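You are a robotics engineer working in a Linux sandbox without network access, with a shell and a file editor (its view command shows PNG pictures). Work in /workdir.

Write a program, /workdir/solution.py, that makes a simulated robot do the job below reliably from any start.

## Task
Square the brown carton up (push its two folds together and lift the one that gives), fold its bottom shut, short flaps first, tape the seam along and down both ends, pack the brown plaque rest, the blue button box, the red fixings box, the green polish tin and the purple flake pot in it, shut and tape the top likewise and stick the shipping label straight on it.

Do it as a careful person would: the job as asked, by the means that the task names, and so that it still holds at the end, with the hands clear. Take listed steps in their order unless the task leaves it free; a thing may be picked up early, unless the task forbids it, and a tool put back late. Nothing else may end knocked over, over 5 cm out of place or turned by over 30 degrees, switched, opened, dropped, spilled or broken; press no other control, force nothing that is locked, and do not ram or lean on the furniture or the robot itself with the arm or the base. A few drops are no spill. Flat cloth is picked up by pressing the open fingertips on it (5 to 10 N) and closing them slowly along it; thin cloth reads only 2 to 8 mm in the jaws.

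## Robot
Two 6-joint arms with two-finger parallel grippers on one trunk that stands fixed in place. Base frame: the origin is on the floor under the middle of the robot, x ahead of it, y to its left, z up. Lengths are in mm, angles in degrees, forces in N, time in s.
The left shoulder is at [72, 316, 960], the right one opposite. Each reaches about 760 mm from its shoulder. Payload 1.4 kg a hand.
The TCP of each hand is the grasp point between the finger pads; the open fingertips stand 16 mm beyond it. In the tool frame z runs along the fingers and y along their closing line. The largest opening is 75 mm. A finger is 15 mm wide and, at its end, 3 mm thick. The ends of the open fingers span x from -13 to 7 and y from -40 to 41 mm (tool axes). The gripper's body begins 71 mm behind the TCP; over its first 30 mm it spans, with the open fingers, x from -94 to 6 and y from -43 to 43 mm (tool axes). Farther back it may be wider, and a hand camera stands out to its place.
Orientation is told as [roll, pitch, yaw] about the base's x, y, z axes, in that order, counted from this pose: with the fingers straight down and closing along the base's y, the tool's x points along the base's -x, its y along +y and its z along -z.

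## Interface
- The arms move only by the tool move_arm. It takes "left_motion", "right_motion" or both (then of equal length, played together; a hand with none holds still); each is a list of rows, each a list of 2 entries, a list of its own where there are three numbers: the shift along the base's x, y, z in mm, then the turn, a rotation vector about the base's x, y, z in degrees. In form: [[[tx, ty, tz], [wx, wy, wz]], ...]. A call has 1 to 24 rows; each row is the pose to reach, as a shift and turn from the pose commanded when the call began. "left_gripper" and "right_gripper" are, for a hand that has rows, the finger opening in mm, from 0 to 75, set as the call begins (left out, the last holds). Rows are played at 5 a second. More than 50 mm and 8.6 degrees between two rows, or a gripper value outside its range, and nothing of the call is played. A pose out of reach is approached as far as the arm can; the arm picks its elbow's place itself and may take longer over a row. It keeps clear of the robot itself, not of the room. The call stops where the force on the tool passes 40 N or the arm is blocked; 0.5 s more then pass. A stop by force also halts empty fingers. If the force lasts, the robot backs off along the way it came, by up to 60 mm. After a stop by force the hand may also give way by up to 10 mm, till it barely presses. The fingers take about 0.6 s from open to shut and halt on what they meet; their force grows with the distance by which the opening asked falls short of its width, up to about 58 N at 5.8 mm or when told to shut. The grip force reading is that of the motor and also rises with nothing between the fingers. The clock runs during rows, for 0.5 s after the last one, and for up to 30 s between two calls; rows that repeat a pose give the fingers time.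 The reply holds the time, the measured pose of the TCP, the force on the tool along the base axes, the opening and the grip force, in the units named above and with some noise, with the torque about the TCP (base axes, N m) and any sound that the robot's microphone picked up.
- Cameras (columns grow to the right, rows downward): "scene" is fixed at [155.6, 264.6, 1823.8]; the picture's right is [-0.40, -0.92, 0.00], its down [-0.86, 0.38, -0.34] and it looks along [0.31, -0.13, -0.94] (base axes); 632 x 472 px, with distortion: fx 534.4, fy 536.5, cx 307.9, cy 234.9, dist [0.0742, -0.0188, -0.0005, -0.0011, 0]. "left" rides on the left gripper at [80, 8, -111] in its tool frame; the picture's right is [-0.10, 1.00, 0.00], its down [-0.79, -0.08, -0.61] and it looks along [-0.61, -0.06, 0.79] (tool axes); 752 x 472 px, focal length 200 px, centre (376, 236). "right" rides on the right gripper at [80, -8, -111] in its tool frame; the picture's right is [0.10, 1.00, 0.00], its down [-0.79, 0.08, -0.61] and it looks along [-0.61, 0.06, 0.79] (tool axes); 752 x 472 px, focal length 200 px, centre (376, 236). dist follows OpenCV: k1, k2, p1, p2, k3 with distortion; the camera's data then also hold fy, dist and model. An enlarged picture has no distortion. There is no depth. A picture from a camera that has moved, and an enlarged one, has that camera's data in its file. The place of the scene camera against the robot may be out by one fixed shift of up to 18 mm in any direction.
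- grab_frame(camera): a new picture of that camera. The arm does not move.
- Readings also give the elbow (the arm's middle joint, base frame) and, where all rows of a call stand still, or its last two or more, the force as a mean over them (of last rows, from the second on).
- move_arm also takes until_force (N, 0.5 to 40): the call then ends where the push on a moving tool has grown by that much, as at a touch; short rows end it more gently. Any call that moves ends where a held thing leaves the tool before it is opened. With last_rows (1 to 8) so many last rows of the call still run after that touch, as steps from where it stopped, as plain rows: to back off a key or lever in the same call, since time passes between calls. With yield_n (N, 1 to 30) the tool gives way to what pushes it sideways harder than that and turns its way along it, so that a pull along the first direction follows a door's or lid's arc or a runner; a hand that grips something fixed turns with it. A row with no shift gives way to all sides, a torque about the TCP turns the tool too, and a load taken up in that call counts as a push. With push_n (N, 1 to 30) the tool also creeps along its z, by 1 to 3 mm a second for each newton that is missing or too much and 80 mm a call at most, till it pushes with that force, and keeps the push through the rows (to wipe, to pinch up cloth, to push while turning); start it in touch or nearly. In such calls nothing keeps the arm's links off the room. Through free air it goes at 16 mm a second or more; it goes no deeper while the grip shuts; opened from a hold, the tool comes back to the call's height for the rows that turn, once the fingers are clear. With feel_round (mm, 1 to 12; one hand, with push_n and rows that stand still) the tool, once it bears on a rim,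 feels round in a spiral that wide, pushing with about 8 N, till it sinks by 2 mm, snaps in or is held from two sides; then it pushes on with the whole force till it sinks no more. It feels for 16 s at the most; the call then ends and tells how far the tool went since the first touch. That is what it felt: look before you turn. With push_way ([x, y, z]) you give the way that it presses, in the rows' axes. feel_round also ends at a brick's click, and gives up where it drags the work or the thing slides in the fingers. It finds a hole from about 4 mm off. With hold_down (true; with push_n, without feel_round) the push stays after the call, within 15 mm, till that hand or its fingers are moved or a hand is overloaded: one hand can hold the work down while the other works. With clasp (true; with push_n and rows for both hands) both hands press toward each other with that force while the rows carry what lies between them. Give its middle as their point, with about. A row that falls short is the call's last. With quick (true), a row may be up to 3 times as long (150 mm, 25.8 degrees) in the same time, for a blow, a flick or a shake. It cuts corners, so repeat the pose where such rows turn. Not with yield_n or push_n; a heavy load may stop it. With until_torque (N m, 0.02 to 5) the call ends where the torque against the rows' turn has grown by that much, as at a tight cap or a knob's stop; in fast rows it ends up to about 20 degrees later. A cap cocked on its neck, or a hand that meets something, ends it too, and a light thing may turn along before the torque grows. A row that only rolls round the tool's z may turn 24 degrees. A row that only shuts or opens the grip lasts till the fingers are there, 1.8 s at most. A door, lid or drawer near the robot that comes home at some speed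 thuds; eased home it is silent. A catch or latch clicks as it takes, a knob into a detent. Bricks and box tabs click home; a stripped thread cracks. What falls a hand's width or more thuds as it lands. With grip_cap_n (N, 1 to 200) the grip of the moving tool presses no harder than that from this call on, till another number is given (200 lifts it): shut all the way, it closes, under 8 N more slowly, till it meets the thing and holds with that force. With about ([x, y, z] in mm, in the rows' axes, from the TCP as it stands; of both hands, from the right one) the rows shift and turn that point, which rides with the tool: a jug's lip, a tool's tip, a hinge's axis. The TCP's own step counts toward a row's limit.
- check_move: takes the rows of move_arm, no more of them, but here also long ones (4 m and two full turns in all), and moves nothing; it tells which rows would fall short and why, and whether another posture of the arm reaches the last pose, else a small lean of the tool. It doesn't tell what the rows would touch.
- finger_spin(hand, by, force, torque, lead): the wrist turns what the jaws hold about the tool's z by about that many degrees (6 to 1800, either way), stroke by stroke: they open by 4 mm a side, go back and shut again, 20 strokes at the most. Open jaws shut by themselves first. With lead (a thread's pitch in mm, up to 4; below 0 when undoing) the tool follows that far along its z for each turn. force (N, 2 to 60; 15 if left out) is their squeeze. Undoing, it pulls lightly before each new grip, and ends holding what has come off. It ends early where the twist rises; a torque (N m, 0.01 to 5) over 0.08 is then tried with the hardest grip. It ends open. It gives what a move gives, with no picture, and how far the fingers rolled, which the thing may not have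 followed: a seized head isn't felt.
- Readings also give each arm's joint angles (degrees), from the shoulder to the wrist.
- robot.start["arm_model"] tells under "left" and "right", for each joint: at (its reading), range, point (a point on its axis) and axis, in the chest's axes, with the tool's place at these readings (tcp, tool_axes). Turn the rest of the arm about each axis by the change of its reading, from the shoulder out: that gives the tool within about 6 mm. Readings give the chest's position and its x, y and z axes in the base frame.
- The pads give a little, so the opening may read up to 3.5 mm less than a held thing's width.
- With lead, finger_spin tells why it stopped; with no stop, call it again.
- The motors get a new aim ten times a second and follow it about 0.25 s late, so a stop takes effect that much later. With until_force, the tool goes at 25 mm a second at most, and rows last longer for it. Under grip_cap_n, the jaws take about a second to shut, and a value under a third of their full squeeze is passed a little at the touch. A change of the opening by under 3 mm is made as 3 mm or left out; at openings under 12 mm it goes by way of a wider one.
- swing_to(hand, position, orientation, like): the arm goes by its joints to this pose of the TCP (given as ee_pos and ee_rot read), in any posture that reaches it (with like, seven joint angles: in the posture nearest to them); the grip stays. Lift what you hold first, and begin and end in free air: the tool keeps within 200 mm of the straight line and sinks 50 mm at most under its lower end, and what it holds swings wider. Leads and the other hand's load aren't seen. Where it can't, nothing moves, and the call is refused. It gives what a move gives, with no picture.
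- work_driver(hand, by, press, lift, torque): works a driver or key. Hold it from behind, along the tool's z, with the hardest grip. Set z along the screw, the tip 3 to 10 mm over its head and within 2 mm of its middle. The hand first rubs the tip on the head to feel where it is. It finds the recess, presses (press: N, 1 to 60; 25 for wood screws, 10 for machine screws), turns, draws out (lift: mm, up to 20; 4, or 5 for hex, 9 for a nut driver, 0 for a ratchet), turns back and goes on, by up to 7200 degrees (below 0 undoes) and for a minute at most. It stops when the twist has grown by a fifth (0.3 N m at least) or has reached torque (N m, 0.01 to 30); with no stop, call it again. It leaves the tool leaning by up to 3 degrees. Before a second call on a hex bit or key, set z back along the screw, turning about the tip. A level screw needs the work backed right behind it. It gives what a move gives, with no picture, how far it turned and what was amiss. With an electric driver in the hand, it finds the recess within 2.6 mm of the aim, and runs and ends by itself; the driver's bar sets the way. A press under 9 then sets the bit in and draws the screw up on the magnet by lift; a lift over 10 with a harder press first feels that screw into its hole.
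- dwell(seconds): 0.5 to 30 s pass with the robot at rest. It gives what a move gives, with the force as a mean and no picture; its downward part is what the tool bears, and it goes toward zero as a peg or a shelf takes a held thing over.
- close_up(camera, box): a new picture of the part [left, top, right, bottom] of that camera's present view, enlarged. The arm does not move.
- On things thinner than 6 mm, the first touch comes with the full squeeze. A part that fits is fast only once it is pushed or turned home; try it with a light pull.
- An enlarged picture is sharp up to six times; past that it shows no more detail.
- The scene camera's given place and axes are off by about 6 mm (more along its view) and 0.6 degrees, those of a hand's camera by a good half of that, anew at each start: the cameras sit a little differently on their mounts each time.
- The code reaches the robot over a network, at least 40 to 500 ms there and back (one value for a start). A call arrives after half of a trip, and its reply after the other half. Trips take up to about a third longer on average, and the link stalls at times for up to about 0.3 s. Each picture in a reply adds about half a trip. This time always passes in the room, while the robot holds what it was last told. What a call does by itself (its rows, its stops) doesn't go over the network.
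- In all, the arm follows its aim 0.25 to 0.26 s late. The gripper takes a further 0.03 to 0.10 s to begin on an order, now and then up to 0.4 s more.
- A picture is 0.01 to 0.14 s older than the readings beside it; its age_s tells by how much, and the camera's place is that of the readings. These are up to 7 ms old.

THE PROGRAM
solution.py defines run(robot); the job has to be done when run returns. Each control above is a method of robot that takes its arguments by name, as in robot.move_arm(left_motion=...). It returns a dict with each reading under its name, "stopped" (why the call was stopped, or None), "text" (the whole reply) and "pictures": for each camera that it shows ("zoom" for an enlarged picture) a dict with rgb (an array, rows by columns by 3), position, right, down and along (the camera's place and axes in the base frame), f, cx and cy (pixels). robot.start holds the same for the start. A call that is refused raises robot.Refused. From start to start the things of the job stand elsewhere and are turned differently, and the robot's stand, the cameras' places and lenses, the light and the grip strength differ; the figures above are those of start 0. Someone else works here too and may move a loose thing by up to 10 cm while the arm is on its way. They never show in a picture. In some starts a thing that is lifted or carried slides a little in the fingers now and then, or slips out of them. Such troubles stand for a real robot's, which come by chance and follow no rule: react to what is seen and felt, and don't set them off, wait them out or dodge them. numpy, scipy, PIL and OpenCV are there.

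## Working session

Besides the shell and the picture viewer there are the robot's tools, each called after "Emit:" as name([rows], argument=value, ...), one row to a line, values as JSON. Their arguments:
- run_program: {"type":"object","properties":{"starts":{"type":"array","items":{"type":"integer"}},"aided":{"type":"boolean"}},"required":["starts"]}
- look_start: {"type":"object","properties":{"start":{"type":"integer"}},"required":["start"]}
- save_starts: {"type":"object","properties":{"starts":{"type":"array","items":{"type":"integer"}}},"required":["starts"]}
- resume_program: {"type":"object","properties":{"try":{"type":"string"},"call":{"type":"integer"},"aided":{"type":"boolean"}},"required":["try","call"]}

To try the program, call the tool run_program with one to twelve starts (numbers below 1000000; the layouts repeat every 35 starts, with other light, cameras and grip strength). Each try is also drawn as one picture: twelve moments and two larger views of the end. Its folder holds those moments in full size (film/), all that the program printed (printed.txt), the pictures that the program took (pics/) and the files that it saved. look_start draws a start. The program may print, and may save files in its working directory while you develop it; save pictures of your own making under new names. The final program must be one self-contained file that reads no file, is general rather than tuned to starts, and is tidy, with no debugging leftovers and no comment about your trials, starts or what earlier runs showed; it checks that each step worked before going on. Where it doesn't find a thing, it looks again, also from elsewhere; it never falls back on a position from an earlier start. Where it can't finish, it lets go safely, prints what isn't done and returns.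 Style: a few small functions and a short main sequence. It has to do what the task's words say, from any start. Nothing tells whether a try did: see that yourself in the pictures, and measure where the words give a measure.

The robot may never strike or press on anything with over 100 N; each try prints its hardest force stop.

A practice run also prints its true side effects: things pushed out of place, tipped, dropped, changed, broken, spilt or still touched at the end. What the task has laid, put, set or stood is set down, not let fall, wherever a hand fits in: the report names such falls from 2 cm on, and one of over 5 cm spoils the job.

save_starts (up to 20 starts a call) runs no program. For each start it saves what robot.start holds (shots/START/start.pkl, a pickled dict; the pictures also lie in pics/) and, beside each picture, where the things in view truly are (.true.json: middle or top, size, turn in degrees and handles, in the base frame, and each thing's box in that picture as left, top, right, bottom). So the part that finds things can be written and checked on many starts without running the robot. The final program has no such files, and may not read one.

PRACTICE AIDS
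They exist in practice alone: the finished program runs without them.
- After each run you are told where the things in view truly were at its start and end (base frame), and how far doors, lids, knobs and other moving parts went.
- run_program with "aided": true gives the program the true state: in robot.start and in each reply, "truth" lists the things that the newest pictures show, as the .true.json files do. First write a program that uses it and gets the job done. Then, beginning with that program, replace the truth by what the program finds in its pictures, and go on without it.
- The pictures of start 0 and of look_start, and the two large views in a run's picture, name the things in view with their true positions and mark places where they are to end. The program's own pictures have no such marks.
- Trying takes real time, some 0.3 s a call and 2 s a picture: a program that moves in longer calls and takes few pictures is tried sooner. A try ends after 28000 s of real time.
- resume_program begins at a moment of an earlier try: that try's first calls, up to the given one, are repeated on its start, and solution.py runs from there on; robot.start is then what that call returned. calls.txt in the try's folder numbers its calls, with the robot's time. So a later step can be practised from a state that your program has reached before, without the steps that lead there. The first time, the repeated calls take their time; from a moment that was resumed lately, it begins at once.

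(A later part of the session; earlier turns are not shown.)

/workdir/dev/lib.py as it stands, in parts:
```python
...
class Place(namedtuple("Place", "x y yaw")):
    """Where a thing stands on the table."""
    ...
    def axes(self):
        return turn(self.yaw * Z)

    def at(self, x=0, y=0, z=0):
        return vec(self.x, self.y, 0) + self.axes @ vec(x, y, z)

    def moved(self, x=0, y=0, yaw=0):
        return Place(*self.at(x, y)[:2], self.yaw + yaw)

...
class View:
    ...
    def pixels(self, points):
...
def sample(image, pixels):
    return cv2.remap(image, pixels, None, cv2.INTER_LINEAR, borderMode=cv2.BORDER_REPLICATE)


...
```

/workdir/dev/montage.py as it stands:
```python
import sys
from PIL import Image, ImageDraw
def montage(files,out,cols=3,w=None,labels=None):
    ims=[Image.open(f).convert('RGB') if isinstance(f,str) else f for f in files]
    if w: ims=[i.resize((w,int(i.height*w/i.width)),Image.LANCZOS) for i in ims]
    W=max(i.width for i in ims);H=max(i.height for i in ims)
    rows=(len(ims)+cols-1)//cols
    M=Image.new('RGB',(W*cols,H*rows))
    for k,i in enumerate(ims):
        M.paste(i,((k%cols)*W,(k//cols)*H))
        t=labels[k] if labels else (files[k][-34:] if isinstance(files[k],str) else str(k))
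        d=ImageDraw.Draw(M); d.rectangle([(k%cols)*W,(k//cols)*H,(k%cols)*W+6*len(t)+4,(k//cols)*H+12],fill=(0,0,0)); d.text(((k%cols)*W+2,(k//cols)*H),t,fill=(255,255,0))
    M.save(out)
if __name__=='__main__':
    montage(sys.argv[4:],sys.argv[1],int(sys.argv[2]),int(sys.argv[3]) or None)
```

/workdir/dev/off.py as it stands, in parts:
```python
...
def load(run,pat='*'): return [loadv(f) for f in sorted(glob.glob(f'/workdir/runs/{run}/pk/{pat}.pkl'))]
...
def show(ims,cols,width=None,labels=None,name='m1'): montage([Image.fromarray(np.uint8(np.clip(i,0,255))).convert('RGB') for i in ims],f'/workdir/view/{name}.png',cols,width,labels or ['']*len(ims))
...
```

```bash
cd /workdir; ./L 'TABS' ; ./L '^SEE|^==' | awk '/059_start33/{p=1} p' | cut -c1-200; ls runs/059_start33 | head -30
```

```text
## 059_start4
  TABS near 147     . 148 t380 inspect:1258 l [559  95 249] e[-4 -1 -1] F[ 1 -1  1] w0
  TABS near 151
  TABS near 352     . 353 t887 inspect:1258 l [559 102 168] e[-4  0  1] F[-6  2  0] w0
  TABS near 356
## 059_start9
  TABS near 139     . 140 t345 inspect:1258 l [565  96 248] e[-4  1 -2] F[-6  2 -2] w0
  TABS near 143
## 059_start11
## 059_start14
## 059_start15
  TABS near 146     . 147 t358 inspect:1258 l [562  85 254] e[-3 -4  4] F[-5  3 -2] w0
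  TABS near 150
  TABS near 338     . 339 t801 inspect:1258 l [554  94 168] e[-2 -2  1] F[-2  1  0] w0
  TABS near 342
## 059_start33
  TABS near 147     . 148 t357 inspect:1258 l [567 100 250] e[-3  0  0] F[-7  2 -1] w0
  TABS near 151
  TABS near 405     . 406 t949 inspect:1258 l [562 102 167] e[-4 -1  0] F[-5  2 -2] w0
  TABS near 409
12:46:42
## 059_start33
== 40 t45 real 137 square_up
SEE 44 t76 carton 2 [345.1 144.1  23.7] off [ 0.6 -0.6  0.4] s1.13 cpu1 yaw -66 tilt 0 
SEE 51 t89 carton 2 [402.7 166.    2.4] off [-12.3  -2.9   2.4] s1.05 cpu1 true [404  85 747] yaw -88 tilt 0 rw2
SEE 59 t108 carton 18 [406.1 162.5   0.7] off [ 3.5 -3.5 -1.8] s0.95 cpu7 true [403  86 770] yaw -89 tilt 0 rw18
SEE 70 t142 carton 90 [412.1  44.8  -0.7] off [ -2.9 -14.1  -0.7] s0.91 cpu15 true [408  47 828] yaw -90 tilt 0 rw91
== 70 t142 real 290 stand_bottom_up
== 70 t142 real 290 turn_over
SEE 80 t179 carton True [417.8  96.9   2.2] off [2.8 0.  2.2] s0.68 cpu2 true [414  97 876] yaw -88 tilt 90 lt1 rw89
== 80 t179 real 335 shut_bottom
== 80 t179 real 335 bring
SEE 87 t193 carton 0 [423.4  60.6   0.8] off [8.4 1.7 0.8] s0.67 cpu1 true [418  61 876] yaw -88 tilt 90 rw90
== 87 t193 real 354 fold_short_flaps
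SEE 95 t229 carton 86 [423.   62.8  -0.1] off [-0.5  2.3 -0.9] s0.64 cpu3 true [417  62 876] yaw -88 tilt 90 lb87 rb88 rw87
== 95 t229 real 407 bring
SEE 102 t245 carton 0 [418.   57.7 -45.4] off [ 3.  -1.2 -0.4] s0.72 cpu1 true [410  60 876] yaw -136 tilt 90 lb87 rb88 rw92
SEE 109 t260 carton 0 [444.4 -38.2 -78.6] off [-0.6  2.9  2.4] s0.67 cpu1 true [439 -40 876] yaw -167 tilt 90 lb87 rb88 rw87
== 109 t260 real 446 fold_long_flaps
SEE 119 t288 carton 90 [445.  -38.8 -79.1] off [ 0.6 -0.6 -0.5] s0.84 cpu2 true [440 -37 876] yaw -167 tilt 90 bb90 fb88 lb90 rb90 rw88
== 119 t288 real 486 take_gun
SEE 122 t293 tape gun lying [ 386.  -228.3    4.4] off [-1.2  0.   1.9] s1.49 cpu1
== 136 t335 real 576 return_gun
SEE 146 t350 carton taped [445.  -37.2 -78.5] off [0.  1.7 0.6] s0.96 cpu3 true [440 -36 876] yaw -167 tilt 90 bb90 fb90 lb90 rb90 rw88
== 152 t364 real 615 stand_upright
== 152 t364 real 615 bring
SEE 159 t377 carton 0 [416.7  58.3 -46.9] off [ 1.7 -0.6 -1.9] s0.91 cpu1 true [409  57 876] yaw -137 tilt 90 bb90 fb90 lb90 rb90 rw88
SEE 166 t392 carton 0 [417.3  98.6  -1.4] off [ 2.3  1.7 -1.4] s0.86 cpu1 true [412  98 876] yaw -90 tilt 90 bb90 fb90 lb90 lt1 rb90 rw88
== 166 t392 real 653 turn_over
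SEE 176 t415 carton True [425.7  96.9  -0.5] off [10.7  0.  -0.5] s0.91 cpu2 true [421  98 828] yaw -90 tilt 180 fb90 lb90 lt1 rw88
== 176 t415 real 687 turn_over
SEE 186 t440 carton True [420.6  98.   -0.8] off [ 5.6  1.1 -0.8] s0.68 cpu2 true [418  98 792] yaw -90 tilt 90 bt1 lt1 rw88
== 186 t440 real 720 pack
== 186 t440 real 720 bring
SEE 193 t454 carton 0 [423.4  61.2   1.9] off [8.4 2.3 1.9] s0.66 cpu1 true [419  62 792] yaw -88 tilt 90 bt1 lt1 rw88
SEE 200 t468 carton 0 [425.6  61.2   1. ] off [ 2.2  0.  -0.9] s0.72 cpu1 true [422  62 792] yaw -89 tilt 90 bt1 lt-39 rt-37 rw88
== 200 t468 real 760 take_item
SEE 203 t474 blue button box 0 [358.9 456.3 -54.8] off [ 0.   1.7 -0.8] s1.47 cpu1 true [353.0, 456.0, 769.0] yaw -54.0 tilt 0
SEE 216 t500 carton 0 [425.   60.    0.8] off [-0.6 -1.2 -0.2] s0.71 cpu1 true [422  62 792] yaw -89 tilt 90 bt1 lt-39 rt-37 rw88
== 216 t500 real 805 take_item
SEE 219 t506 purple flake pot 0 [418.5 523.4   0. ] off [0.  2.3 0. ] s1.82 cpu1 true [413.0, 523.0, 774.0] yaw -54.0 tilt 0
SEE 232 t532 carton 0 [425.   60.6   0.8] off [0.  0.6 0. ] s0.74 cpu1 true [422  62 792] yaw -89 tilt 90 bt1 lt-39 rt-37 rw88
== 232 t532 real 848 take_item
SEE 235 t538 red fixings box 0 [477.1 436.  -54.8] off [ 0.   2.3 -1.2] s1.87 cpu1 true [472.0, 436.0, 770.0] yaw -54.0 tilt 0
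SEE 246 t557 carton 0 [425.6  60.    0.8] off [ 0.6 -0.6  0. ] s0.71 cpu1 true [422  62 792] yaw -89 tilt 90 bt1 lt-39 rt-37 rw88
== 246 t557 real 877 take_item
SEE 249 t563 red fixings box 0 [496.3 442.7 -49. ] off [19.2  6.8  5.7] s1.71 cpu1 true [491.0, 443.0, 770.0] yaw -48.0 tilt 0
SEE 262 t591 carton 0 [425.6  60.6   0.8] off [0.  0.6 0. ] s0.74 cpu1 true [422  62 792] yaw -89 tilt 90 bt1 lt-39 rt-37 rw88
== 262 t591 real 921 take_item
SEE 265 t596 green polish tin 0 [495.2 547.9   0. ] off [-3.9  1.2  0. ] s1.61 cpu0 true [490.0, 548.0, 766.0] yaw -54.0 tilt 0
SEE 278 t624 carton 0 [425.6  61.2   1. ] off [0.  0.6 0.2] s0.74 cpu1 true [422  62 792] yaw -89 tilt 90 bt1 lt-39 rt-37 rw88
== 278 t624 real 963 take_item
SEE 281 t630 brown plaque rest 0 [577.3 557.1 -55. ] off [-1.8  2.9 -0.7] s1.33 cpu1 true [574.0, 560.0, 767.0] yaw -54.0 tilt 0
SEE 287 t644 brown plaque rest 0 [577.3 557.1 -54.3] off [0.  0.  0.7] s2.08 cpu1 true [572.0, 559.0, 767.0] yaw -54.0 tilt 0
SEE 293 t659 brown plaque rest 0 [578.5 555.3 -54.3] off [ 1.2 -1.8  0. ] s1.71 cpu1 true [571.0, 558.0, 767.0] yaw -54.0 tilt 0
SEE 299 t674 brown plaque rest 0 [576.8 554.1 -54.3] off [-1.7 -1.2  0. ] s2.13 cpu1 true [570.0, 558.0, 767.0] yaw -54.0 tilt 0
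SEE 305 t689 brown plaque rest 0 [574.5 555.8 -54.3] off [-2.3  1.7  0. ] s2.14 cpu1 true [569.0, 557.0, 767.0] yaw -54.0 tilt 0
SEE 311 t704 brown plaque rest 0 [574.5 554.1 -54.3] off [ 0.  -1.7  0. ] s1.76 cpu1 true [567.0, 557.0, 767.0] yaw -54.0 tilt 0
SEE 317 t719 brown plaque rest 0 [528.2 532.2 -45.5] off [-46.3 -21.9   8.8] s1.78 cpu1 true [521.0, 534.0, 767.0] yaw -45.0 tilt 0
SEE 328 t743 carton 0 [424.4  60.6   0.8] off [-1.2 -0.6 -0.2] s0.71 cpu1 true [422  62 792] yaw -89 tilt 90 bt1 lt-39 rt-37 rw88
== 328 t743 real 1109 take_item
SEE 331 t749 brown plaque rest 0 [545.6 549.2 -39.9] off [17.4 17.   5.7] s1.97 cpu1 true [540.0, 550.0, 767.0] yaw -39.0 tilt 0
SEE 345 t783 carton 0 [425.   60.6   0.8] off [0.6 0.  0. ] s0.68 cpu1 true [422  62 792] yaw -89 tilt 90 bt1 lt-39 rt-37 rw88
== 345 t783 real 1163 shut_top
== 345 t783 real 1163 bring
== 345 t783 real 1163 fold_short_flaps
SEE 353 t818 carton 86 [425.   60.    0.8] off [ 0.  -0.6  0. ] s0.56 cpu3 true [421  62 792] yaw -89 tilt 90 bt1 lt83 rt82 rw88
== 353 t818 real 1251 bring
SEE 360 t835 carton 0 [418.4  56.  -43.7] off [ 3.4 -2.9  1.3] s0.72 cpu1 true [411  59 792] yaw -134 tilt 90 bt1 lt83 rt82 rw88
SEE 367 t851 carton 0 [447.3 -41.1 -78.3] off [2.3 0.  2.7] s0.70 cpu1 yaw -168 tilt 90 bt1 lt83 rb89 rt82 rw88
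== 367 t851 real 1296 fold_long_flaps
SEE 377 t879 carton 90 [443.8 -38.9 -78.3] off [-3.5  2.2  0. ] s0.92 cpu2 true [441 -36 792] yaw -167 tilt 90 bb90 bt87 fb90 ft90 lt90 rt90 rw89
== 377 t879 real 1349 take_gun
SEE 380 t884 tape gun lying [ 394.6 -230.6    1.6] off [ 7.4 -2.3 -0.8] s1.81 cpu1
== 394 t926 real 1477 return_gun
SEE 404 t941 carton taped [443.8 -36.6 -77.5] off [0.  2.3 0.8] s1.10 cpu3 yaw -167 tilt 90 bt90 ft90 lt90 rt90 rw89
== 410 t956 real 1521 stick_label
SEE 413 t960 label 0 [ 358.5 -390.6    4.2] off [ 0.6 -0.6 -0.7] s2.45 cpu1 true [354.0, -387.0, 830.0] yaw -86.0 tilt 0
== 430 t1007 real 1621 end
12:46:42
calls.txt
film
film.png
log.txt
pics
pk
printed.txt
solution.py
state_109.pkl
state_119.pkl
state_136.pkl
state_152.pkl
state_166.pkl
state_176.pkl
state_186.pkl
state_200.pkl
state_216.pkl
state_232.pkl
state_246.pkl
state_262.pkl
state_278.pkl
state_328.pkl
state_345.pkl
state_353.pkl
state_367.pkl
state_377.pkl
state_394.pkl
state_40.pkl
state_410.pkl
state_430.pkl
```

```bash
cd /workdir/dev; cat off.py; python - <<'E'
from off import *
V=[]
for r,ns in (('059_start4',(147,149,352,354)),('059_start15',(146,148,338,340)),('059_start33',(147,149,405,407))):
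    for n in ns: V+=load(r,'%03d*'%n)
show([v.rgb for v in V],4,400,['%d'%v.n for v in V])
E
```

```text
import sys,os,glob,pickle,time,types; sys.path.insert(0,'/workdir/dev')
import lib
from lib import *
from PIL import Image
from montage import montage
np.set_printoptions(precision=1,suppress=True,linewidth=170)
def loadv(f):
    v=View.__new__(View); v.__dict__=pickle.load(open(f,'rb')); v.rgb=cv2.imdecode(v.rgb,1); return v
def load(run,pat='*'): return [loadv(f) for f in sorted(glob.glob(f'/workdir/runs/{run}/pk/{pat}.pkl'))]
def surveyed(run,fresh=False):
    d=f'/workdir/runs/{run}/'; rig=Rig(types.SimpleNamespace(start=pickle.load(open(d+'start.pkl','rb')))); V=load(run)[:26]
    if fresh or not os.path.exists(d+'ba.pkl'): P=adjust(rig,V); pickle.dump((rig.errors,P),open(d+'ba.pkl','wb'))
    rig.errors,P=pickle.load(open(d+'ba.pkl','rb'))
    for v in V: v.eye,v.axes=rig.camera_pose(v.camera,v.joints,rig.errors[v.camera])
    T={}
    for v in V: T.update(v.truth)
    return rig,V,P,T
def show(ims,cols,width=None,labels=None,name='m1'): montage([Image.fromarray(np.uint8(np.clip(i,0,255))).convert('RGB') for i in ims],f'/workdir/view/{name}.png',cols,width,labels or ['']*len(ims))
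RUNS=['043_start%d'%s for s in (0,2,3,4,6,11,15,22,29,33)]
```

View /workdir/view/m1.png

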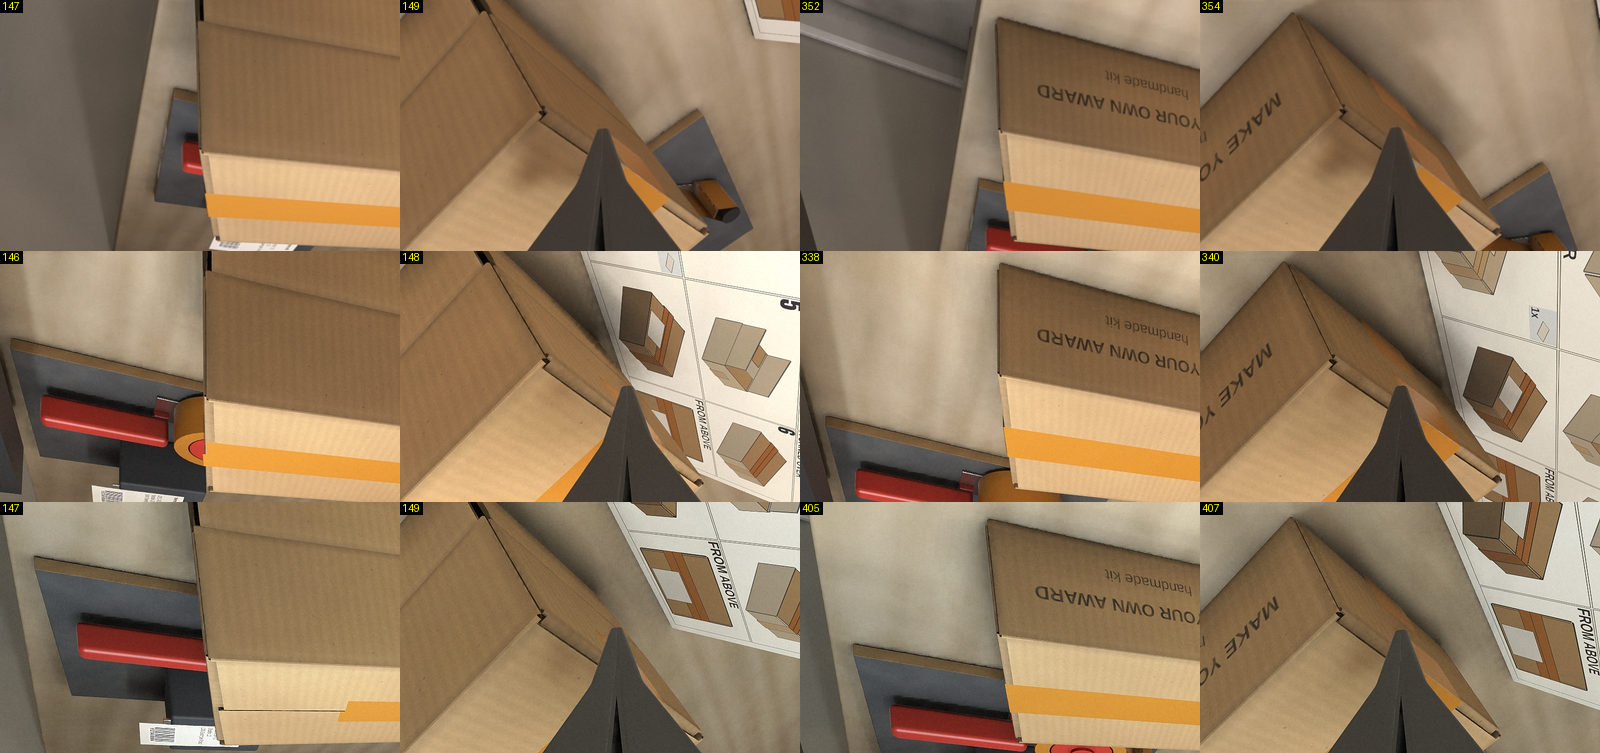

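```bash
cd /workdir/dev; python - <<'E'
from off import *
V=[]
for r,ns in (('059_start4',(151,356)),('059_start15',(150,342)),('059_start33',(151,409)),('059_start9',(139,143))):
    for n in ns: V+=load(r,'%03d*'%n)
show([v.rgb for v in V],4,400,['%d'%v.n for v in V])
E
cd ..; for r in 33 4 15; do echo $r; grep -E 'run_tape|NOTE' runs/059_start$r/log.txt | cut -c1-170 | head -40; done
```

```text
33
    . 126 t306 run_tape:996 r [ 583 -233  232] e[ -3 -10  -3] F[-2  1 -4] w22
    . 127 t307 run_tape:997 r [599 -11 242] e[ 2 -1 12] F[-5  0 -4] w22
    . 128 t310 run_tape:998 l [436 -51 184] e[ 0 -2 -8] F[-2  2 15] w0 r [594 -10 147] e[0 0 7] F[-6  0 -6] w22
  NOTE 129 ['heard: rip']
    . 129 t313 run_tape:999 l [441 -46 185] e[ 4  2 -7] F[-7  0 13] w0 r [573 -14 173] e[-4 -1 -7] F[10  1 -4] w22
  NOTE 130 ['heard: rip, rip, rip']
    . 130 t317 run_tape:1000 l [436 -50 184] e[-1 -2 -8] F[ 2  2 15] w0 r [515 -31 204] e[21 -2  2] F[ 5 -1  3] w22
    . 131 t320 run_tape:1001 l [421   7 185] e[-5 -1 -7] F[ 0  3 16] w0
  NOTE 132 ['heard: rip, rip, snap']
    . 132 t325 run_tape:1002 l [421   6 185] e[-4 -2 -7] F[-1  2 17] w0 r [302 -67 189] e[-5 -2 13] F[ 0 -1 -2] w22
    . 133 t326 run_tape:1002 l [421   6 185] e[-4 -2 -7] F[ 0  1 17] w0 r [302 -67 173] e[-6 -2 -3] F[ 0 -2 -3] w22
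    . 134 t330 run_tape:1004 l [417   1 182] e[ -8  -8 -10] F[ 9  4 16] w0 r [315 -55 150] e[ 3  9 20] F[-12   0  -1] w22
    . 135 t332 run_tape:1005 l [422   5 185] e[-4 -3 -7] F[ 0  0 15] w0 r [291 -68 222] e[0 0 2] F[ 0  0 -6] w22
    . 136 t335 run_tape:1006 l [431 108 269] e[ 5  0 -3] F[ 0 -1 -2] w0 r [ 581 -229  233] e[-5 -5 -2] F[-3  2 -5] w22
  NOTE 239 ['stopped in row 5 (left hand): the held thing left the tool; the commanded pose is now the measured one']
  NOTE 321 ['stopped in row 6 (left hand): the held thing left the tool; the commanded pose is now the measured one']
    . 384 t896 run_tape:996 r [ 581 -230  144] e[-6 -9 -8] F[-2  1 -4] w22
    . 385 t898 run_tape:997 r [595  -7 154] e[-1  0  7] F[-6  0 -4] w22
    . 386 t901 run_tape:998 l [437 -50 100] e[ 1 -1 -9] F[ 5 -2 12] w0 r [587  -9  64] e[-6 -1  7] F[ 0 -1 -2] w22
  NOTE 387 ['heard: rip']
    . 387 t904 run_tape:999 l [443 -46 102] e[ 7  3 -7] F[-2 -8  8] w0 r [570 -12  89] e[-6 -1 -8] F[ 1  1 -4] w22
  NOTE 388 ['heard: rip, rip']
    . 388 t908 run_tape:1000 l [437 -49 100] e[ 1 -1 -9] F[ 4 -1 13] w0 r [499 -26 121] e[6 3 2] F[ 3 -1  4] w22
    . 389 t910 run_tape:1001 l [415   9 102] e[-9  1 -7] F[-1  7 17] w0
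  NOTE 390 ['heard: rip, rip, rip']
    . 390 t916 run_tape:1002 l [415   9 102] e[-9  1 -7] F[-2  6 18] w0 r [296 -68 101] e[-11  -1   8] F[ 1 -1 -2] w22
    . 391 t917 run_tape:1002 l [415   9 102] e[-9  1 -7] F[-1  5 17] w0 r [298 -70  83] e[ -9  -3 -10] F[ 0 -1 -3] w22
  NOTE 392 ['heard: snap, rip, snap, rip, snap']
    . 392 t921 run_tape:1004 l [406   2  99] e[-18  -6 -10] F[ 8  2 16] w0 r [310 -50  72] e[-2 16 25] F[-16  -2   4] w22
    . 393 t924 run_tape:1005 l [412   5 102] e[-12  -3  -7] F[ 0 -3 12] w0 r [288 -71 135] e[-2  0 -2] F[ 0  0 -6] w22
    . 394 t926 run_tape:1006 l [427 108 187] e[ 3  0 -2] F[ 0  0 -2] w0 r [ 582 -225  148] e[-5 -4 -4] F[-2  0 -3] w22
4
    . 126 t324 run_tape:996 r [ 585 -236  229] e[ -3 -10  -6] F[ 2 -1 -3] w22
    . 127 t326 run_tape:997 r [588 -13 239] e[-6 -2  9] F[-5  0 -5] w22
    . 128 t329 run_tape:998 l [435 -57 185] e[ 0 -3 -7] F[ 0  1 16] w0 r [589 -14 149] e[-2 -2  9] F[-8  0 -4] w22
  NOTE 129 ['heard: rip']
    . 129 t332 run_tape:999 l [439 -52 186] e[ 4  3 -6] F[-8 -2 14] w0 r [571 -17 175] e[-4 -1 -5] F[10  0 -4] w22
  NOTE 130 ['heard: rip, rip, rip']
    . 130 t336 run_tape:1000 l [433 -58 185] e[-1 -3 -7] F[ 3  3 15] w0 r [506 -33 204] e[15  1  2] F[4 0 4] w22
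    . 131 t339 run_tape:1001 l [418   1 186] e[-5 -1 -6] F[ 0  2 17] w0
  NOTE 132 ['heard: rip, rip, rip']
    . 132 t345 run_tape:1002 l [418   1 186] e[-4 -2 -6] F[-1  2 16] w0 r [303 -76 182] e[-3 -2  6] F[ 1 -1 -4] w22
    . 133 t346 run_tape:1002 l [418   1 186] e[-4 -2 -6] F[ 0  2 16] w0 r [303 -76 172] e[-3 -2 -4] F[ 0 -1 -3] w22
  NOTE 134 ['heard: rip, rip, snap']
    . 134 t350 run_tape:1004 l [413  -4 184] e[-9 -7 -8] F[ 8  6 18] w0 r [318 -66 151] e[ 8  7 21] F[-11  -2  -1] w23
    . 135 t352 run_tape:1005 l [418  -1 186] e[-4 -3 -6] F[ 1  1 15] w0 r [289 -80 219] e[ 0 -2 -1] F[ 0  1 -6] w22
    . 136 t355 run_tape:1006 l [424 103 269] e[ 2  1 -3] F[ 3 -1  0] w0 r [ 584 -231  235] e[-4 -5  0] F[-2  0 -3] w22
    . 331 t832 run_tape:996 r [ 585 -231  150] e[-1 -8 -2] F[-4  1 -4] w22
    . 332 t834 run_tape:997 r [599  -7 160] e[ 8  2 13] F[-4  0 -5] w22
    . 333 t836 run_tape:998 l [432 -54 102] e[ 0 -2 -7] F[ 4 -2 12] w0 r [586 -13  64] e[-2 -3  7] F[-7  0 -5] w22
  NOTE 334 ['heard: rip']
    . 334 t839 run_tape:999 l [439 -49 103] e[ 6  3 -6] F[-4 -6  9] w0 r [568 -16  88] e[-4 -2 -9] F[10  0 -6] w22
  NOTE 335 ['heard: rip, rip']
    . 335 t844 run_tape:1000 l [433 -52 101] e[ 1  0 -8] F[ 1  2 14] w0 r [502 -33 119] e[13 -2  0] F[ 3 -1  4] w22
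    . 336 t846 run_tape:1001 l [413   5 103] e[-7  1 -6] F[-1  5 16] w0
  NOTE 337 ['heard: rip, rip, rip']
    . 337 t852 run_tape:1002 l [413   5 102] e[-7  1 -7] F[-1  5 16] w0 r [299 -76  95] e[-5 -5  2] F[-1  0 -3] w22
    . 338 t853 run_tape:1002 l [413   5 103] e[-7  1 -6] F[-1  5 17] w0 r [299 -75  88] e[-5 -3 -5] F[-1 -2 -3] w22
  NOTE 339 ['heard: rip, rip, snap, rip, snap']
    . 339 t857 run_tape:1004 l [399  -3 101] e[-21  -7  -8] F[ 4  1 16] w0 r [317 -62  67] e[ 9  9 20] F[-11  -1   0] w23
    . 340 t860 run_tape:1005 l [407   2 103] e[-13  -2  -6] F[-2 -4 14] w0 r [286 -77 137] e[-1 -1  0] F[-2  1 -6] w22
    . 341 t863 run_tape:1006 l [422 106 186] e[ 2  1 -3] F[ 1  0 -2] w0 r [ 584 -230  153] e[-2 -7  1] F[ 0  0 -5] w22
15
    . 125 t306 run_tape:996 r [ 572 -238  234] e[-5 -7 -1] F[-2  0 -3] w22
    . 126 t308 run_tape:997 r [590 -16 237] e[-1  1  7] F[-6  1 -7] w22
    . 127 t310 run_tape:998 l [428 -57 182] e[ -2  -2 -10] F[-1  2 16] w0 r [583 -20 149] e[-4 -2  9] F[-1 -1 -2] w22
  NOTE 128 ['heard: rip']
    . 128 t313 run_tape:999 l [435 -52 184] e[ 6  3 -8] F[-7 -1 14] w0 r [566 -22 177] e[-5 -1 -3] F[ 7  1 -3] w22
  NOTE 129 ['heard: rip, rip']
    . 129 t317 run_tape:1000 l [429 -57 183] e[ 0 -2 -9] F[ 2  2 15] w0 r [497 -33 202] e[9 3 0] F[4 0 5] w22
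    . 130 t320 run_tape:1001 l [416  -1 184] e[-3 -3 -8] F[-2  3 16] w0
  NOTE 131 ['heard: rip, rip, rip']
    . 131 t325 run_tape:1002 l [416  -2 184] e[-3 -3 -8] F[ 0  1 16] w0 r [294 -71 190] e[-6  0 14] F[ 2 -1 -3] w22
    . 132 t326 run_tape:1002 l [416  -2 184] e[-3 -3 -8] F[-1  2 16] w0 r [295 -71 174] e[-5  0 -2] F[ 0 -2 -3] w22
  NOTE 133 ['heard: rip, rip, snap']
    . 133 t330 run_tape:1004 l [411  -7 182] e[ -8  -8 -10] F[ 9  5 16] w0 r [309 -63 149] e[ 4  7 19] F[-12   0  -1] w22
    . 134 t333 run_tape:1005 l [416  -2 184] e[-3 -3 -8] F[ 0  2 14] w0 r [284 -75 221] e[ 0 -1  1] F[-1  0 -6] w22
    . 135 t336 run_tape:1006 l [421 101 270] e[ 2  0 -2] F[3 0 0] w0 r [ 576 -235  232] e[-1 -4 -3] F[ 3 -2 -4] w22
    . 317 t748 run_tape:996 r [ 578 -235  149] e[-1 -8 -3] F[-4  2 -4] w22
    . 318 t750 run_tape:997 r [585 -10 160] e[ 0  2 13] F[-5  0 -5] w22
    . 319 t753 run_tape:998 l [425 -54 100] e[ 0  2 -9] F[ 4  3 14] w0 r [583 -14  66] e[ 2 -1  9] F[-4  0 -4] w22
  NOTE 320 ['heard: rip']
    . 320 t756 run_tape:999 l [431 -50 101] e[ 5  6 -8] F[-2 -4 10] w0 r [561 -18  88] e[-4 -2 -9] F[ 9  1 -5] w22
  NOTE 321 ['heard: rip, rip, rip']
    . 321 t760 run_tape:1000 l [425 -54  99] e[ -1   2 -10] F[ 1  7 16] w0 r [499 -37 118] e[17 -2 -1] F[ 5 -1  3] w22
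    . 322 t762 run_tape:1001 l [405   0 100] e[-7  0 -9] F[-1  5 17] w0
  NOTE 323 ['heard: rip, rip, rip']
    . 323 t768 run_tape:1002 l [405   0 100] e[-7 -1 -9] F[-2  4 18] w0 r [292 -80  96] e[-5 -3  3] F[ 0  0 -2] w22
    . 324 t769 run_tape:1002 l [405   0 100] e[-7 -1 -9] F[-3  4 16] w0 r [293 -80  89] e[-4 -3 -4] F[ 0 -1 -2] w22
  NOTE 325 ['heard: rip, snap, rip, snap']
    . 325 t773 run_tape:1004 l [390  -8  99] e[-23  -8 -10] F[ 6  2 15] w0 r [310 -67  68] e[ 9  9 21] F[-12  -2   1] w23
    . 326 t776 run_tape:1005 l [397  -4 101] e[-16  -5  -8] F[-2 -4 12] w0 r [285 -80 138] e[5 0 1] F[ 0  0 -7] w22
    . 327 t778 run_tape:1006 l [413 100 186] e[ 1  0 -3] F[4 0 0] w0 r [ 578 -233  148] e[-2 -6 -4] F[-4  2 -4] w22
```

View /workdir/view/m1.png

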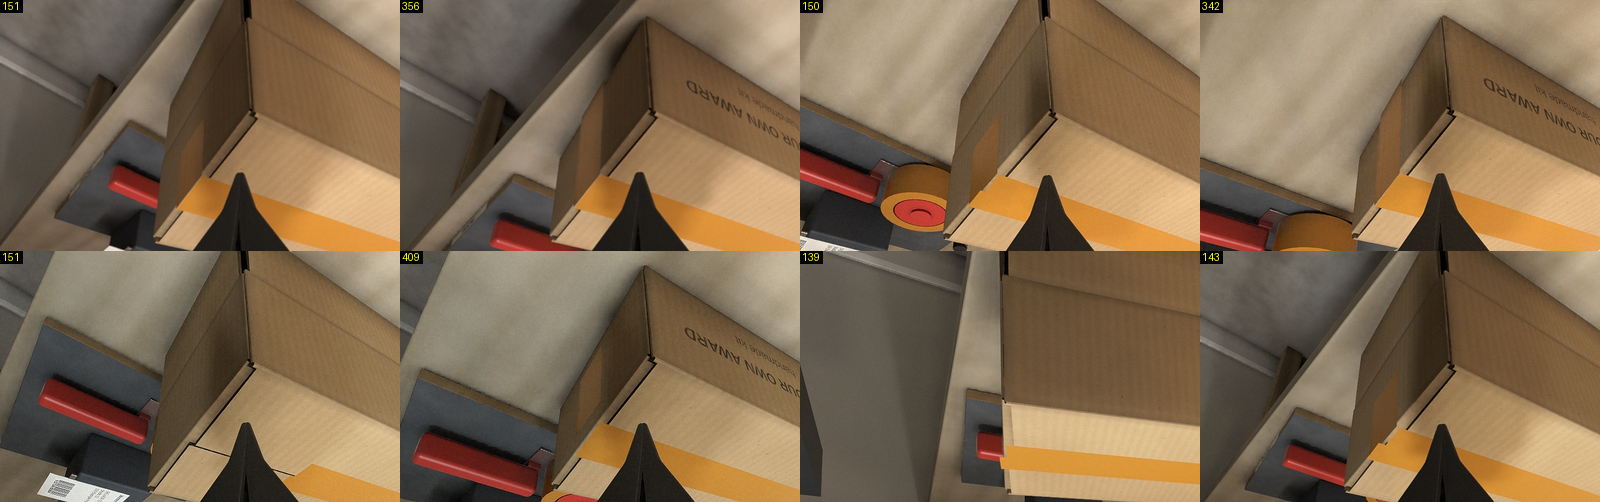

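```bash
cd /workdir/dev; python - <<'E'
from off import *
V=[]
for r,ns in (('059_start4',(151,356)),('059_start15',(150,342)),('059_start33',(409,)),('059_start9',(143,))):
    for n in ns:
        v=load(r,'%03d*'%n)[0]; vf=load(r,'%03d*'%(n-2))[0]
        fits=sorted(glob.glob(f'/workdir/runs/{r}/pk/*.fit')); f=[x for x in fits if int(os.path.basename(x)[:3])<n][-1]
        pl=Place(*pickle.load(open(f,'rb'))[6]); seam=pl.moved(yaw=90); top=(85 if n<200 else 2)+105
        for vv,x in ((v,-123.5),(vf,123.5)):
            ys=np.arange(-100,100,.5); zs=np.arange(15,-115,-.5)
            G=np.stack(np.broadcast_arrays(x,ys[None,:],top+zs[:,None]),-1)@seam.axes.T+seam.at()
            im=sample(vv.rgb,vv.pixels(G)).copy()
            for k in range(0,101,10): im[int(30+2*k),:12 if k%50 else 30]=255
            V.append((im*1.5,'%s %d %s'%(r[9:],n,'near' if x<0 else 'far')))
show([v[0] for v in V],4,400,[v[1] for v in V])
E
```

```text
(no output)
```

View /workdir/view/m1.png

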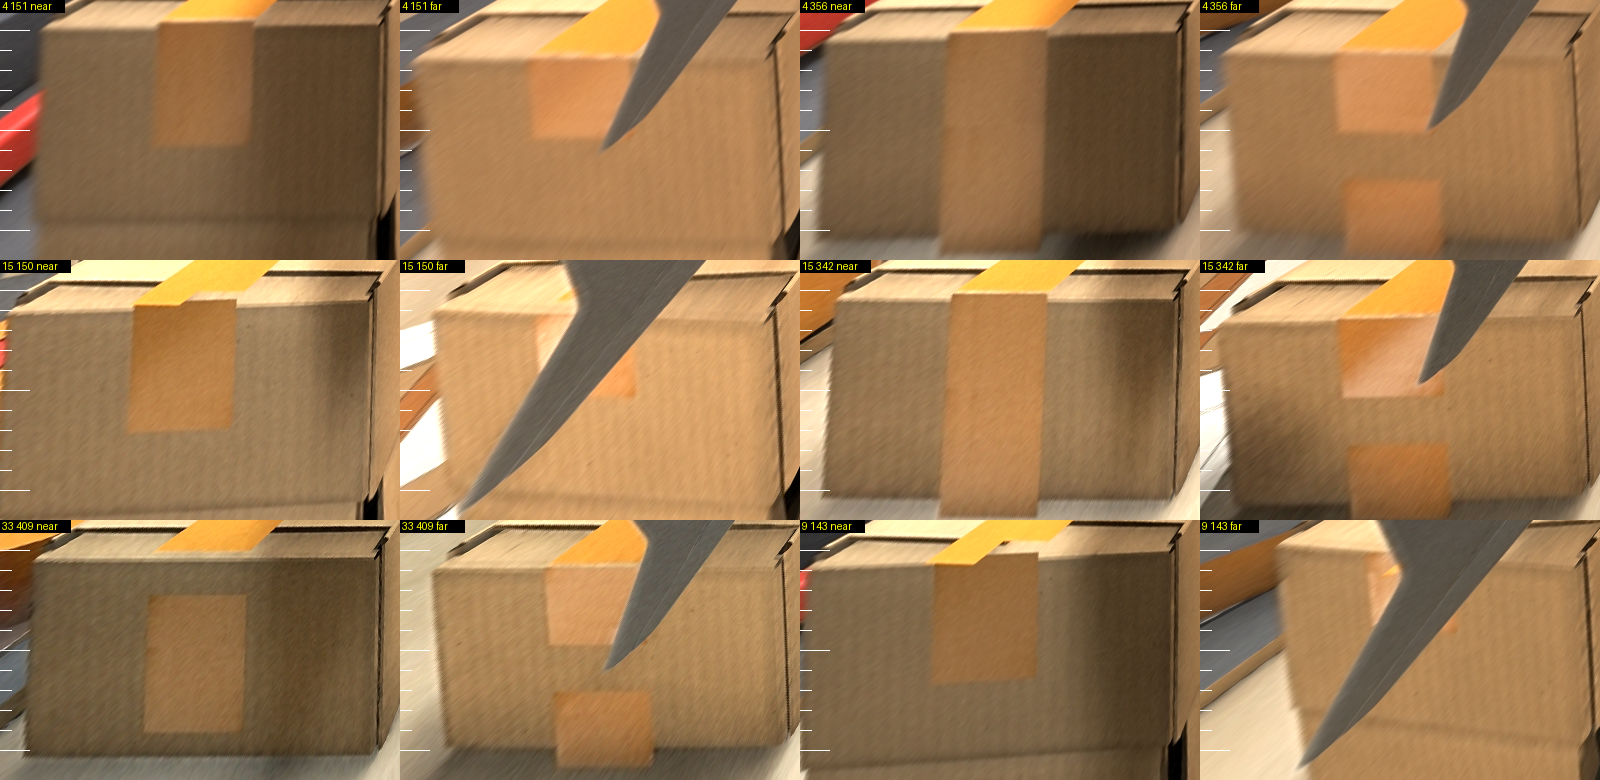

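```bash
cd /workdir; grep -E '^    \. (23[3-9]|24[0-2]|28[2-4]|28[89]|290|31[2-4]|31[89]|32[0-3]) ' runs/059_start33/log.txt | cut -c1-150; echo; for r in 4 9 15; do grep -E 'draw_nearer|SEE.*(box|plaque|pot|tin)' runs/059_start$r/log.txt | cut -c1-170; done; cat runs/059_start33/printed.txt | tail -30
```

```text
    . 233 t538 take_item:1096 l [421 415 230] e[1 0 0] F[-4  0 -2] w66
    . 236 t543 take_item:1105 l [472 434  91] e[-5 -2  1] F[0 0 1] w66
    . 237 t546 take_item:1106 l [476 437  32] e[-1  1  2] F[0 0 1] w66
    . 238 t549 take_item:1107 l [477 436  30] e[0 0 0] F[-2 -2  2] w42
    . 239 t551 put_item:1121 l [479 437 189] e[  2   1 -51] F[ 1  1 -1] w25
    . 240 t553 draw_back:348 l [465 460 239] e[2 2 0] F[-2 -2 -1] w0
    . 241 t554 draw_back:348 r [ 310 -241  404] e[ 1 -3 -3] F[0 1 0] w0
    . 242 t556 stand_back:520 l [332 332 369] e[ 2  3 -1] F[1 1 0] w0 r [ 326 -212  368] e[-4 -1 -2] F[0 0 2] w0
    . 282 t636 draw_nearer:1086 l [550 585  48] e[-5 -4 -6] F[-3 -1  2] w0
    . 283 t639 draw_nearer:1087 l [486 548  34] e[-2 -2 -5] F[ 1  0 -1] w0
    . 284 t640 draw_nearer:1088 l [493 553 146] e[4 3 7] F[ 0  0 -1] w0
    . 288 t650 draw_nearer:1086 l [549 585  48] e[-5 -4 -6] F[-2 -1  0] w0
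    . 289 t654 draw_nearer:1087 l [485 547  33] e[-3 -3 -6] F[ 0  0 -2] w0
    . 290 t655 draw_nearer:1088 l [492 552 146] e[4 2 7] F[ 0  0 -1] w0
    . 312 t710 draw_nearer:1086 l [546 582  48] e[-6 -4 -6] F[-1 -1  1] w0
    . 313 t714 draw_nearer:1087 l [481 538  27] e[ -6 -10 -12] F[-1 -2 -2] w0
    . 314 t715 draw_nearer:1088 l [490 549 144] e[3 1 5] F[ 0 -1 -2] w0
    . 318 t726 take_item:1105 l [527 531  92] e[-2 -2  2] F[-2 -1  1] w66
    . 319 t728 take_item:1106 l [529 532  33] e[0 0 3] F[ 0 -1  2] w66
    . 320 t732 take_item:1107 l [528 533  32] e[0 1 2] F[4 3 4] w42
    . 321 t734 put_item:1121 l [529 533 237] e[ 1  1 -3] F[-2 -1 -2] w25
    . 322 t735 draw_back:348 l [522 529 276] e[ 2  0 -2] F[5 2 2] w0
    . 323 t737 draw_back:348 r [ 310 -242  404] e[ 1 -4 -3] F[-1  1 -3] w0

SEE 203 t504 blue button box 0 [494.5 457.9 -91.6] off [ 0.   2.3 -0.8] s2.07 cpu1 true [496.0, 458.0, 769.0] yaw -91.0 tilt 0
SEE 219 t540 red fixings box 0 [576.8 371.  -91. ] off [0.  1.8 0. ] s1.52 cpu1 true [580.0, 372.0, 770.0] yaw -91.0 tilt 0
SEE 235 t578 purple flake pot 0 [583.3 475.9   0. ] off [0.6 2.3 0. ] s1.89 cpu1 true [585.0, 477.0, 774.0] yaw -91.0 tilt 0
SEE 251 t613 green polish tin 0 [658.6 448.    0. ] off [-0.6  4.   0. ] s1.25 cpu0 true [661.0, 450.0, 766.0] yaw -91.0 tilt 0
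SEE 267 t647 brown plaque rest 0 [731.5 407.7 -91.2] off [1.7 8.4 0. ] s1.68 cpu1 true [735.0, 409.0, 767.0] yaw -91.0 tilt 0
    . 268 t653 draw_nearer:1086 l [723 368  50] e[-7 -1 -4] F[-4  0  2] w0
    . 269 t658 draw_nearer:1087 l [608 355  34] e[-4 -1 -5] F[ 1  0 -2] w0
    . 270 t659 draw_nearer:1088 l [616 357 142] e[3 0 3] F[ 0  0 -1] w0
SEE 273 t663 brown plaque rest 0 [726.4 407.2 -91.8] off [-5.1 -0.5 -0.7] s1.64 cpu1 true [731.0, 408.0, 767.0] yaw -91.0 tilt 0
    . 274 t670 draw_nearer:1086 l [718 367  49] e[-7 -2 -5] F[-4 -2  2] w0
    . 275 t674 draw_nearer:1087 l [610 356  41] e[1 0 2] F[ 0 -1 -2] w0
    . 276 t676 draw_nearer:1088 l [611 357 146] e[2 0 7] F[ 0  0 -1] w0
SEE 279 t680 brown plaque rest 0 [610.8 390.8 -92.5] off [-115.6  -16.4   -0.7] s2.30 cpu1 true [614.0, 392.0, 767.0] yaw -92.0 tilt 0
SEE 188 t447 brown plaque rest 0 [532.6 384.3  85. ] off [0.6 2.3 0. ] s2.02 cpu1 true [536.0, 378.0, 767.0] yaw 85.0 tilt 0
SEE 204 t482 green polish tin 0 [602.9 336.8   0. ] off [1.7 1.7 0. ] s1.50 cpu0 true [607.0, 331.0, 766.0] yaw 85.0 tilt 0
SEE 220 t513 purple flake pot 0 [677.7 305.5   0. ] off [0.6 1.8 0. ] s1.52 cpu0 true [681.0, 299.0, 774.0] yaw 85.0 tilt 0
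SEE 236 t544 red fixings box 0 [689.3 409.3 -94.6] off [ 1.2  1.8 -1.2] s1.71 cpu1 true [694.0, 403.0, 770.0] yaw 85.0 tilt 0
    . 237 t550 draw_nearer:1086 l [682 389  55] e[-6 -1 -5] F[-3  0  2] w0
    . 238 t554 draw_nearer:1087 l [581 375  36] e[-5 -1 -9] F[ 1  0 -1] w0
    . 239 t555 draw_nearer:1088 l [591 376 151] e[4 0 6] F[ 0  0 -3] w0
SEE 242 t559 red fixings box 0 [688.7 409.3 -94.6] off [-0.6  0.   0. ] s1.71 cpu1 true [693.0, 403.0, 770.0] yaw 85.0 tilt 0
    . 243 t565 draw_nearer:1086 l [681 389  55] e[-6 -2 -5] F[-3 -1  1] w0
    . 244 t569 draw_nearer:1087 l [583 372  39] e[-3 -4 -6] F[ 1  0 -2] w0
    . 245 t570 draw_nearer:1088 l [591 373 150] e[ 5 -3  5] F[ 0  1 -1] w0
SEE 248 t574 red fixings box 0 [688.7 408.8 -94.6] off [ 0.  -0.6  0. ] s1.76 cpu1 true [693.0, 403.0, 770.0] yaw 85.0 tilt 0
    . 249 t580 draw_nearer:1086 l [683 388  55] e[-5 -2 -5] F[-3  0  2] w0
    . 250 t584 draw_nearer:1087 l [581 374  39] e[-5 -2 -6] F[ 0  0 -2] w0
    . 251 t585 draw_nearer:1088 l [588 374 150] e[ 2 -2  5] F[ 1  0 -1] w0
SEE 254 t589 red fixings box 0 [688.1 408.8 -94.6] off [-0.6  0.   0. ] s1.65 cpu1 true [692.0, 403.0, 770.0] yaw 84.0 tilt 0
    . 255 t595 draw_nearer:1086 l [681 387  53] e[-5 -3 -7] F[-4 -1  0] w0
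    . 256 t599 draw_nearer:1087 l [579 372  38] e[-6 -4 -7] F[ 0  0 -2] w0
    . 257 t601 draw_nearer:1088 l [591 374 152] e[ 6 -1  7] F[ 0  0 -2] w0
SEE 260 t604 red fixings box 0 [687.5 408.8 -94.6] off [-0.6  0.   0. ] s1.70 cpu1 true [692.0, 403.0, 770.0] yaw 85.0 tilt 0
    . 261 t610 draw_nearer:1086 l [679 388  54] e[-7 -2 -6] F[-3  0  1] w0
    . 262 t614 draw_nearer:1087 l [576 369  31] e[ -9  -6 -14] F[-5  1 -2] w0
    . 263 t616 draw_nearer:1088 l [590 375 152] e[5 0 7] F[-1  0 -1] w0
SEE 266 t620 red fixings box 0 [612.5 387.9 -94.6] off [-75.  -20.9   0. ] s2.03 cpu1 true [616.0, 382.0, 770.0] yaw 85.0 tilt 0
SEE 282 t657 blue button box 0 [693.1 310.3  86.3] off [-69.9  -2.3   1.6] s1.49 cpu1 true [697.0, 304.0, 769.0] yaw 86.0 tilt 0
    . 283 t663 draw_nearer:1086 l [686 278  53] e[-5 -2 -5] F[-2  0  1] w0
    . 284 t667 draw_nearer:1087 l [576 278  23] e[-14  -6 -20] F[-3 -2 -6] w0
    . 285 t668 draw_nearer:1088 l [595 282 150] e[ 5 -2  7] F[ 0 -1 -1] w0
SEE 288 t672 blue button box 0 [622.6 307.4  89.3] off [-70.5  -2.9   3. ] s1.69 cpu1 true [626.0, 302.0, 769.0] yaw 89.0 tilt 0
    . 289 t678 draw_nearer:1086 l [614 276  52] e[-8 -1 -6] F[-2  0  2] w0
    . 290 t681 draw_nearer:1087 l [545 278  36] e[-5 -3 -7] F[ 0  0 -2] w0
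    . 291 t683 draw_nearer:1088 l [556 279 148] e[ 7 -1  5] F[ 0 -1 -2] w0
SEE 294 t686 blue button box 0 [622.  307.4  89.3] off [-0.6  0.   0. ] s2.08 cpu1 true [625.0, 302.0, 769.0] yaw 89.0 tilt 0
    . 295 t692 draw_nearer:1086 l [614 274  51] e[-8 -4 -7] F[-2  1  1] w0
    . 296 t696 draw_nearer:1087 l [544 279  35] e[-5 -2 -8] F[ 1  1 -1] w0
    . 297 t697 draw_nearer:1088 l [555 279 148] e[ 6 -1  5] F[ 0  0 -2] w0
SEE 300 t701 blue button box 0 [621.4 307.4  89.3] off [-0.6  0.   0. ] s1.91 cpu1 true [624.0, 302.0, 769.0] yaw 89.0 tilt 0
    . 301 t707 draw_nearer:1086 l [613 275  55] e[-8 -2 -3] F[-2  0  1] w0
    . 302 t711 draw_nearer:1087 l [533 272  23] e[-15  -8 -20] F[-3  0 -5] w0
    . 303 t712 draw_nearer:1088 l [552 278 149] e[ 4 -3  6] F[ 0  0 -2] w0
SEE 306 t716 blue button box 0 [581.4 305.1  92.3] off [-40.   -2.3   3. ] s1.84 cpu1 true [583.0, 300.0, 769.0] yaw 92.0 tilt 0
SEE 195 t462 blue button box 0 [397.1 380.2 -85.4] off [1.2 0.5 0. ] s1.60 cpu1 true [403.0, 382.0, 769.0] yaw -86.0 tilt 0
SEE 211 t494 red fixings box 0 [487.  303.1  94.6] off [0.  1.7 0. ] s1.56 cpu1 true [494.0, 303.0, 770.0] yaw -86.0 tilt 0
SEE 227 t528 purple flake pot 0 [482.3 409.9   0. ] off [0.6 4.7 0. ] s1.63 cpu1 true [489.0, 408.0, 774.0] yaw -86.0 tilt 0
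SEE 243 t560 green polish tin 0 [559.9 389.7   0. ] off [1.7 4.7 0. ] s1.32 cpu0 true [567.0, 389.0, 766.0] yaw -86.0 tilt 0
SEE 259 t592 brown plaque rest 0 [637.1 352.1 -85.7] off [18.  18.6  1.8] s1.84 cpu1 true [645.0, 355.0, 767.0] yaw -86.0 tilt 0
    . 260 t598 draw_nearer:1086 l [632 314  46] e[-8  1 -8] F[-2 -1  1] w0
    . 261 t602 draw_nearer:1087 l [548 305  23] e[-12  -6 -16] F[-1 -2 -6] w0
    . 262 t603 draw_nearer:1088 l [565 311 144] e[4 0 5] F[ 0  0 -2] w0
SEE 265 t607 brown plaque rest 0 [588.  350.3 -94.5] off [-49.1  -1.8  -8.8] s1.27 cpu1 true [596.0, 354.0, 767.0] yaw -95.0 tilt 0
```

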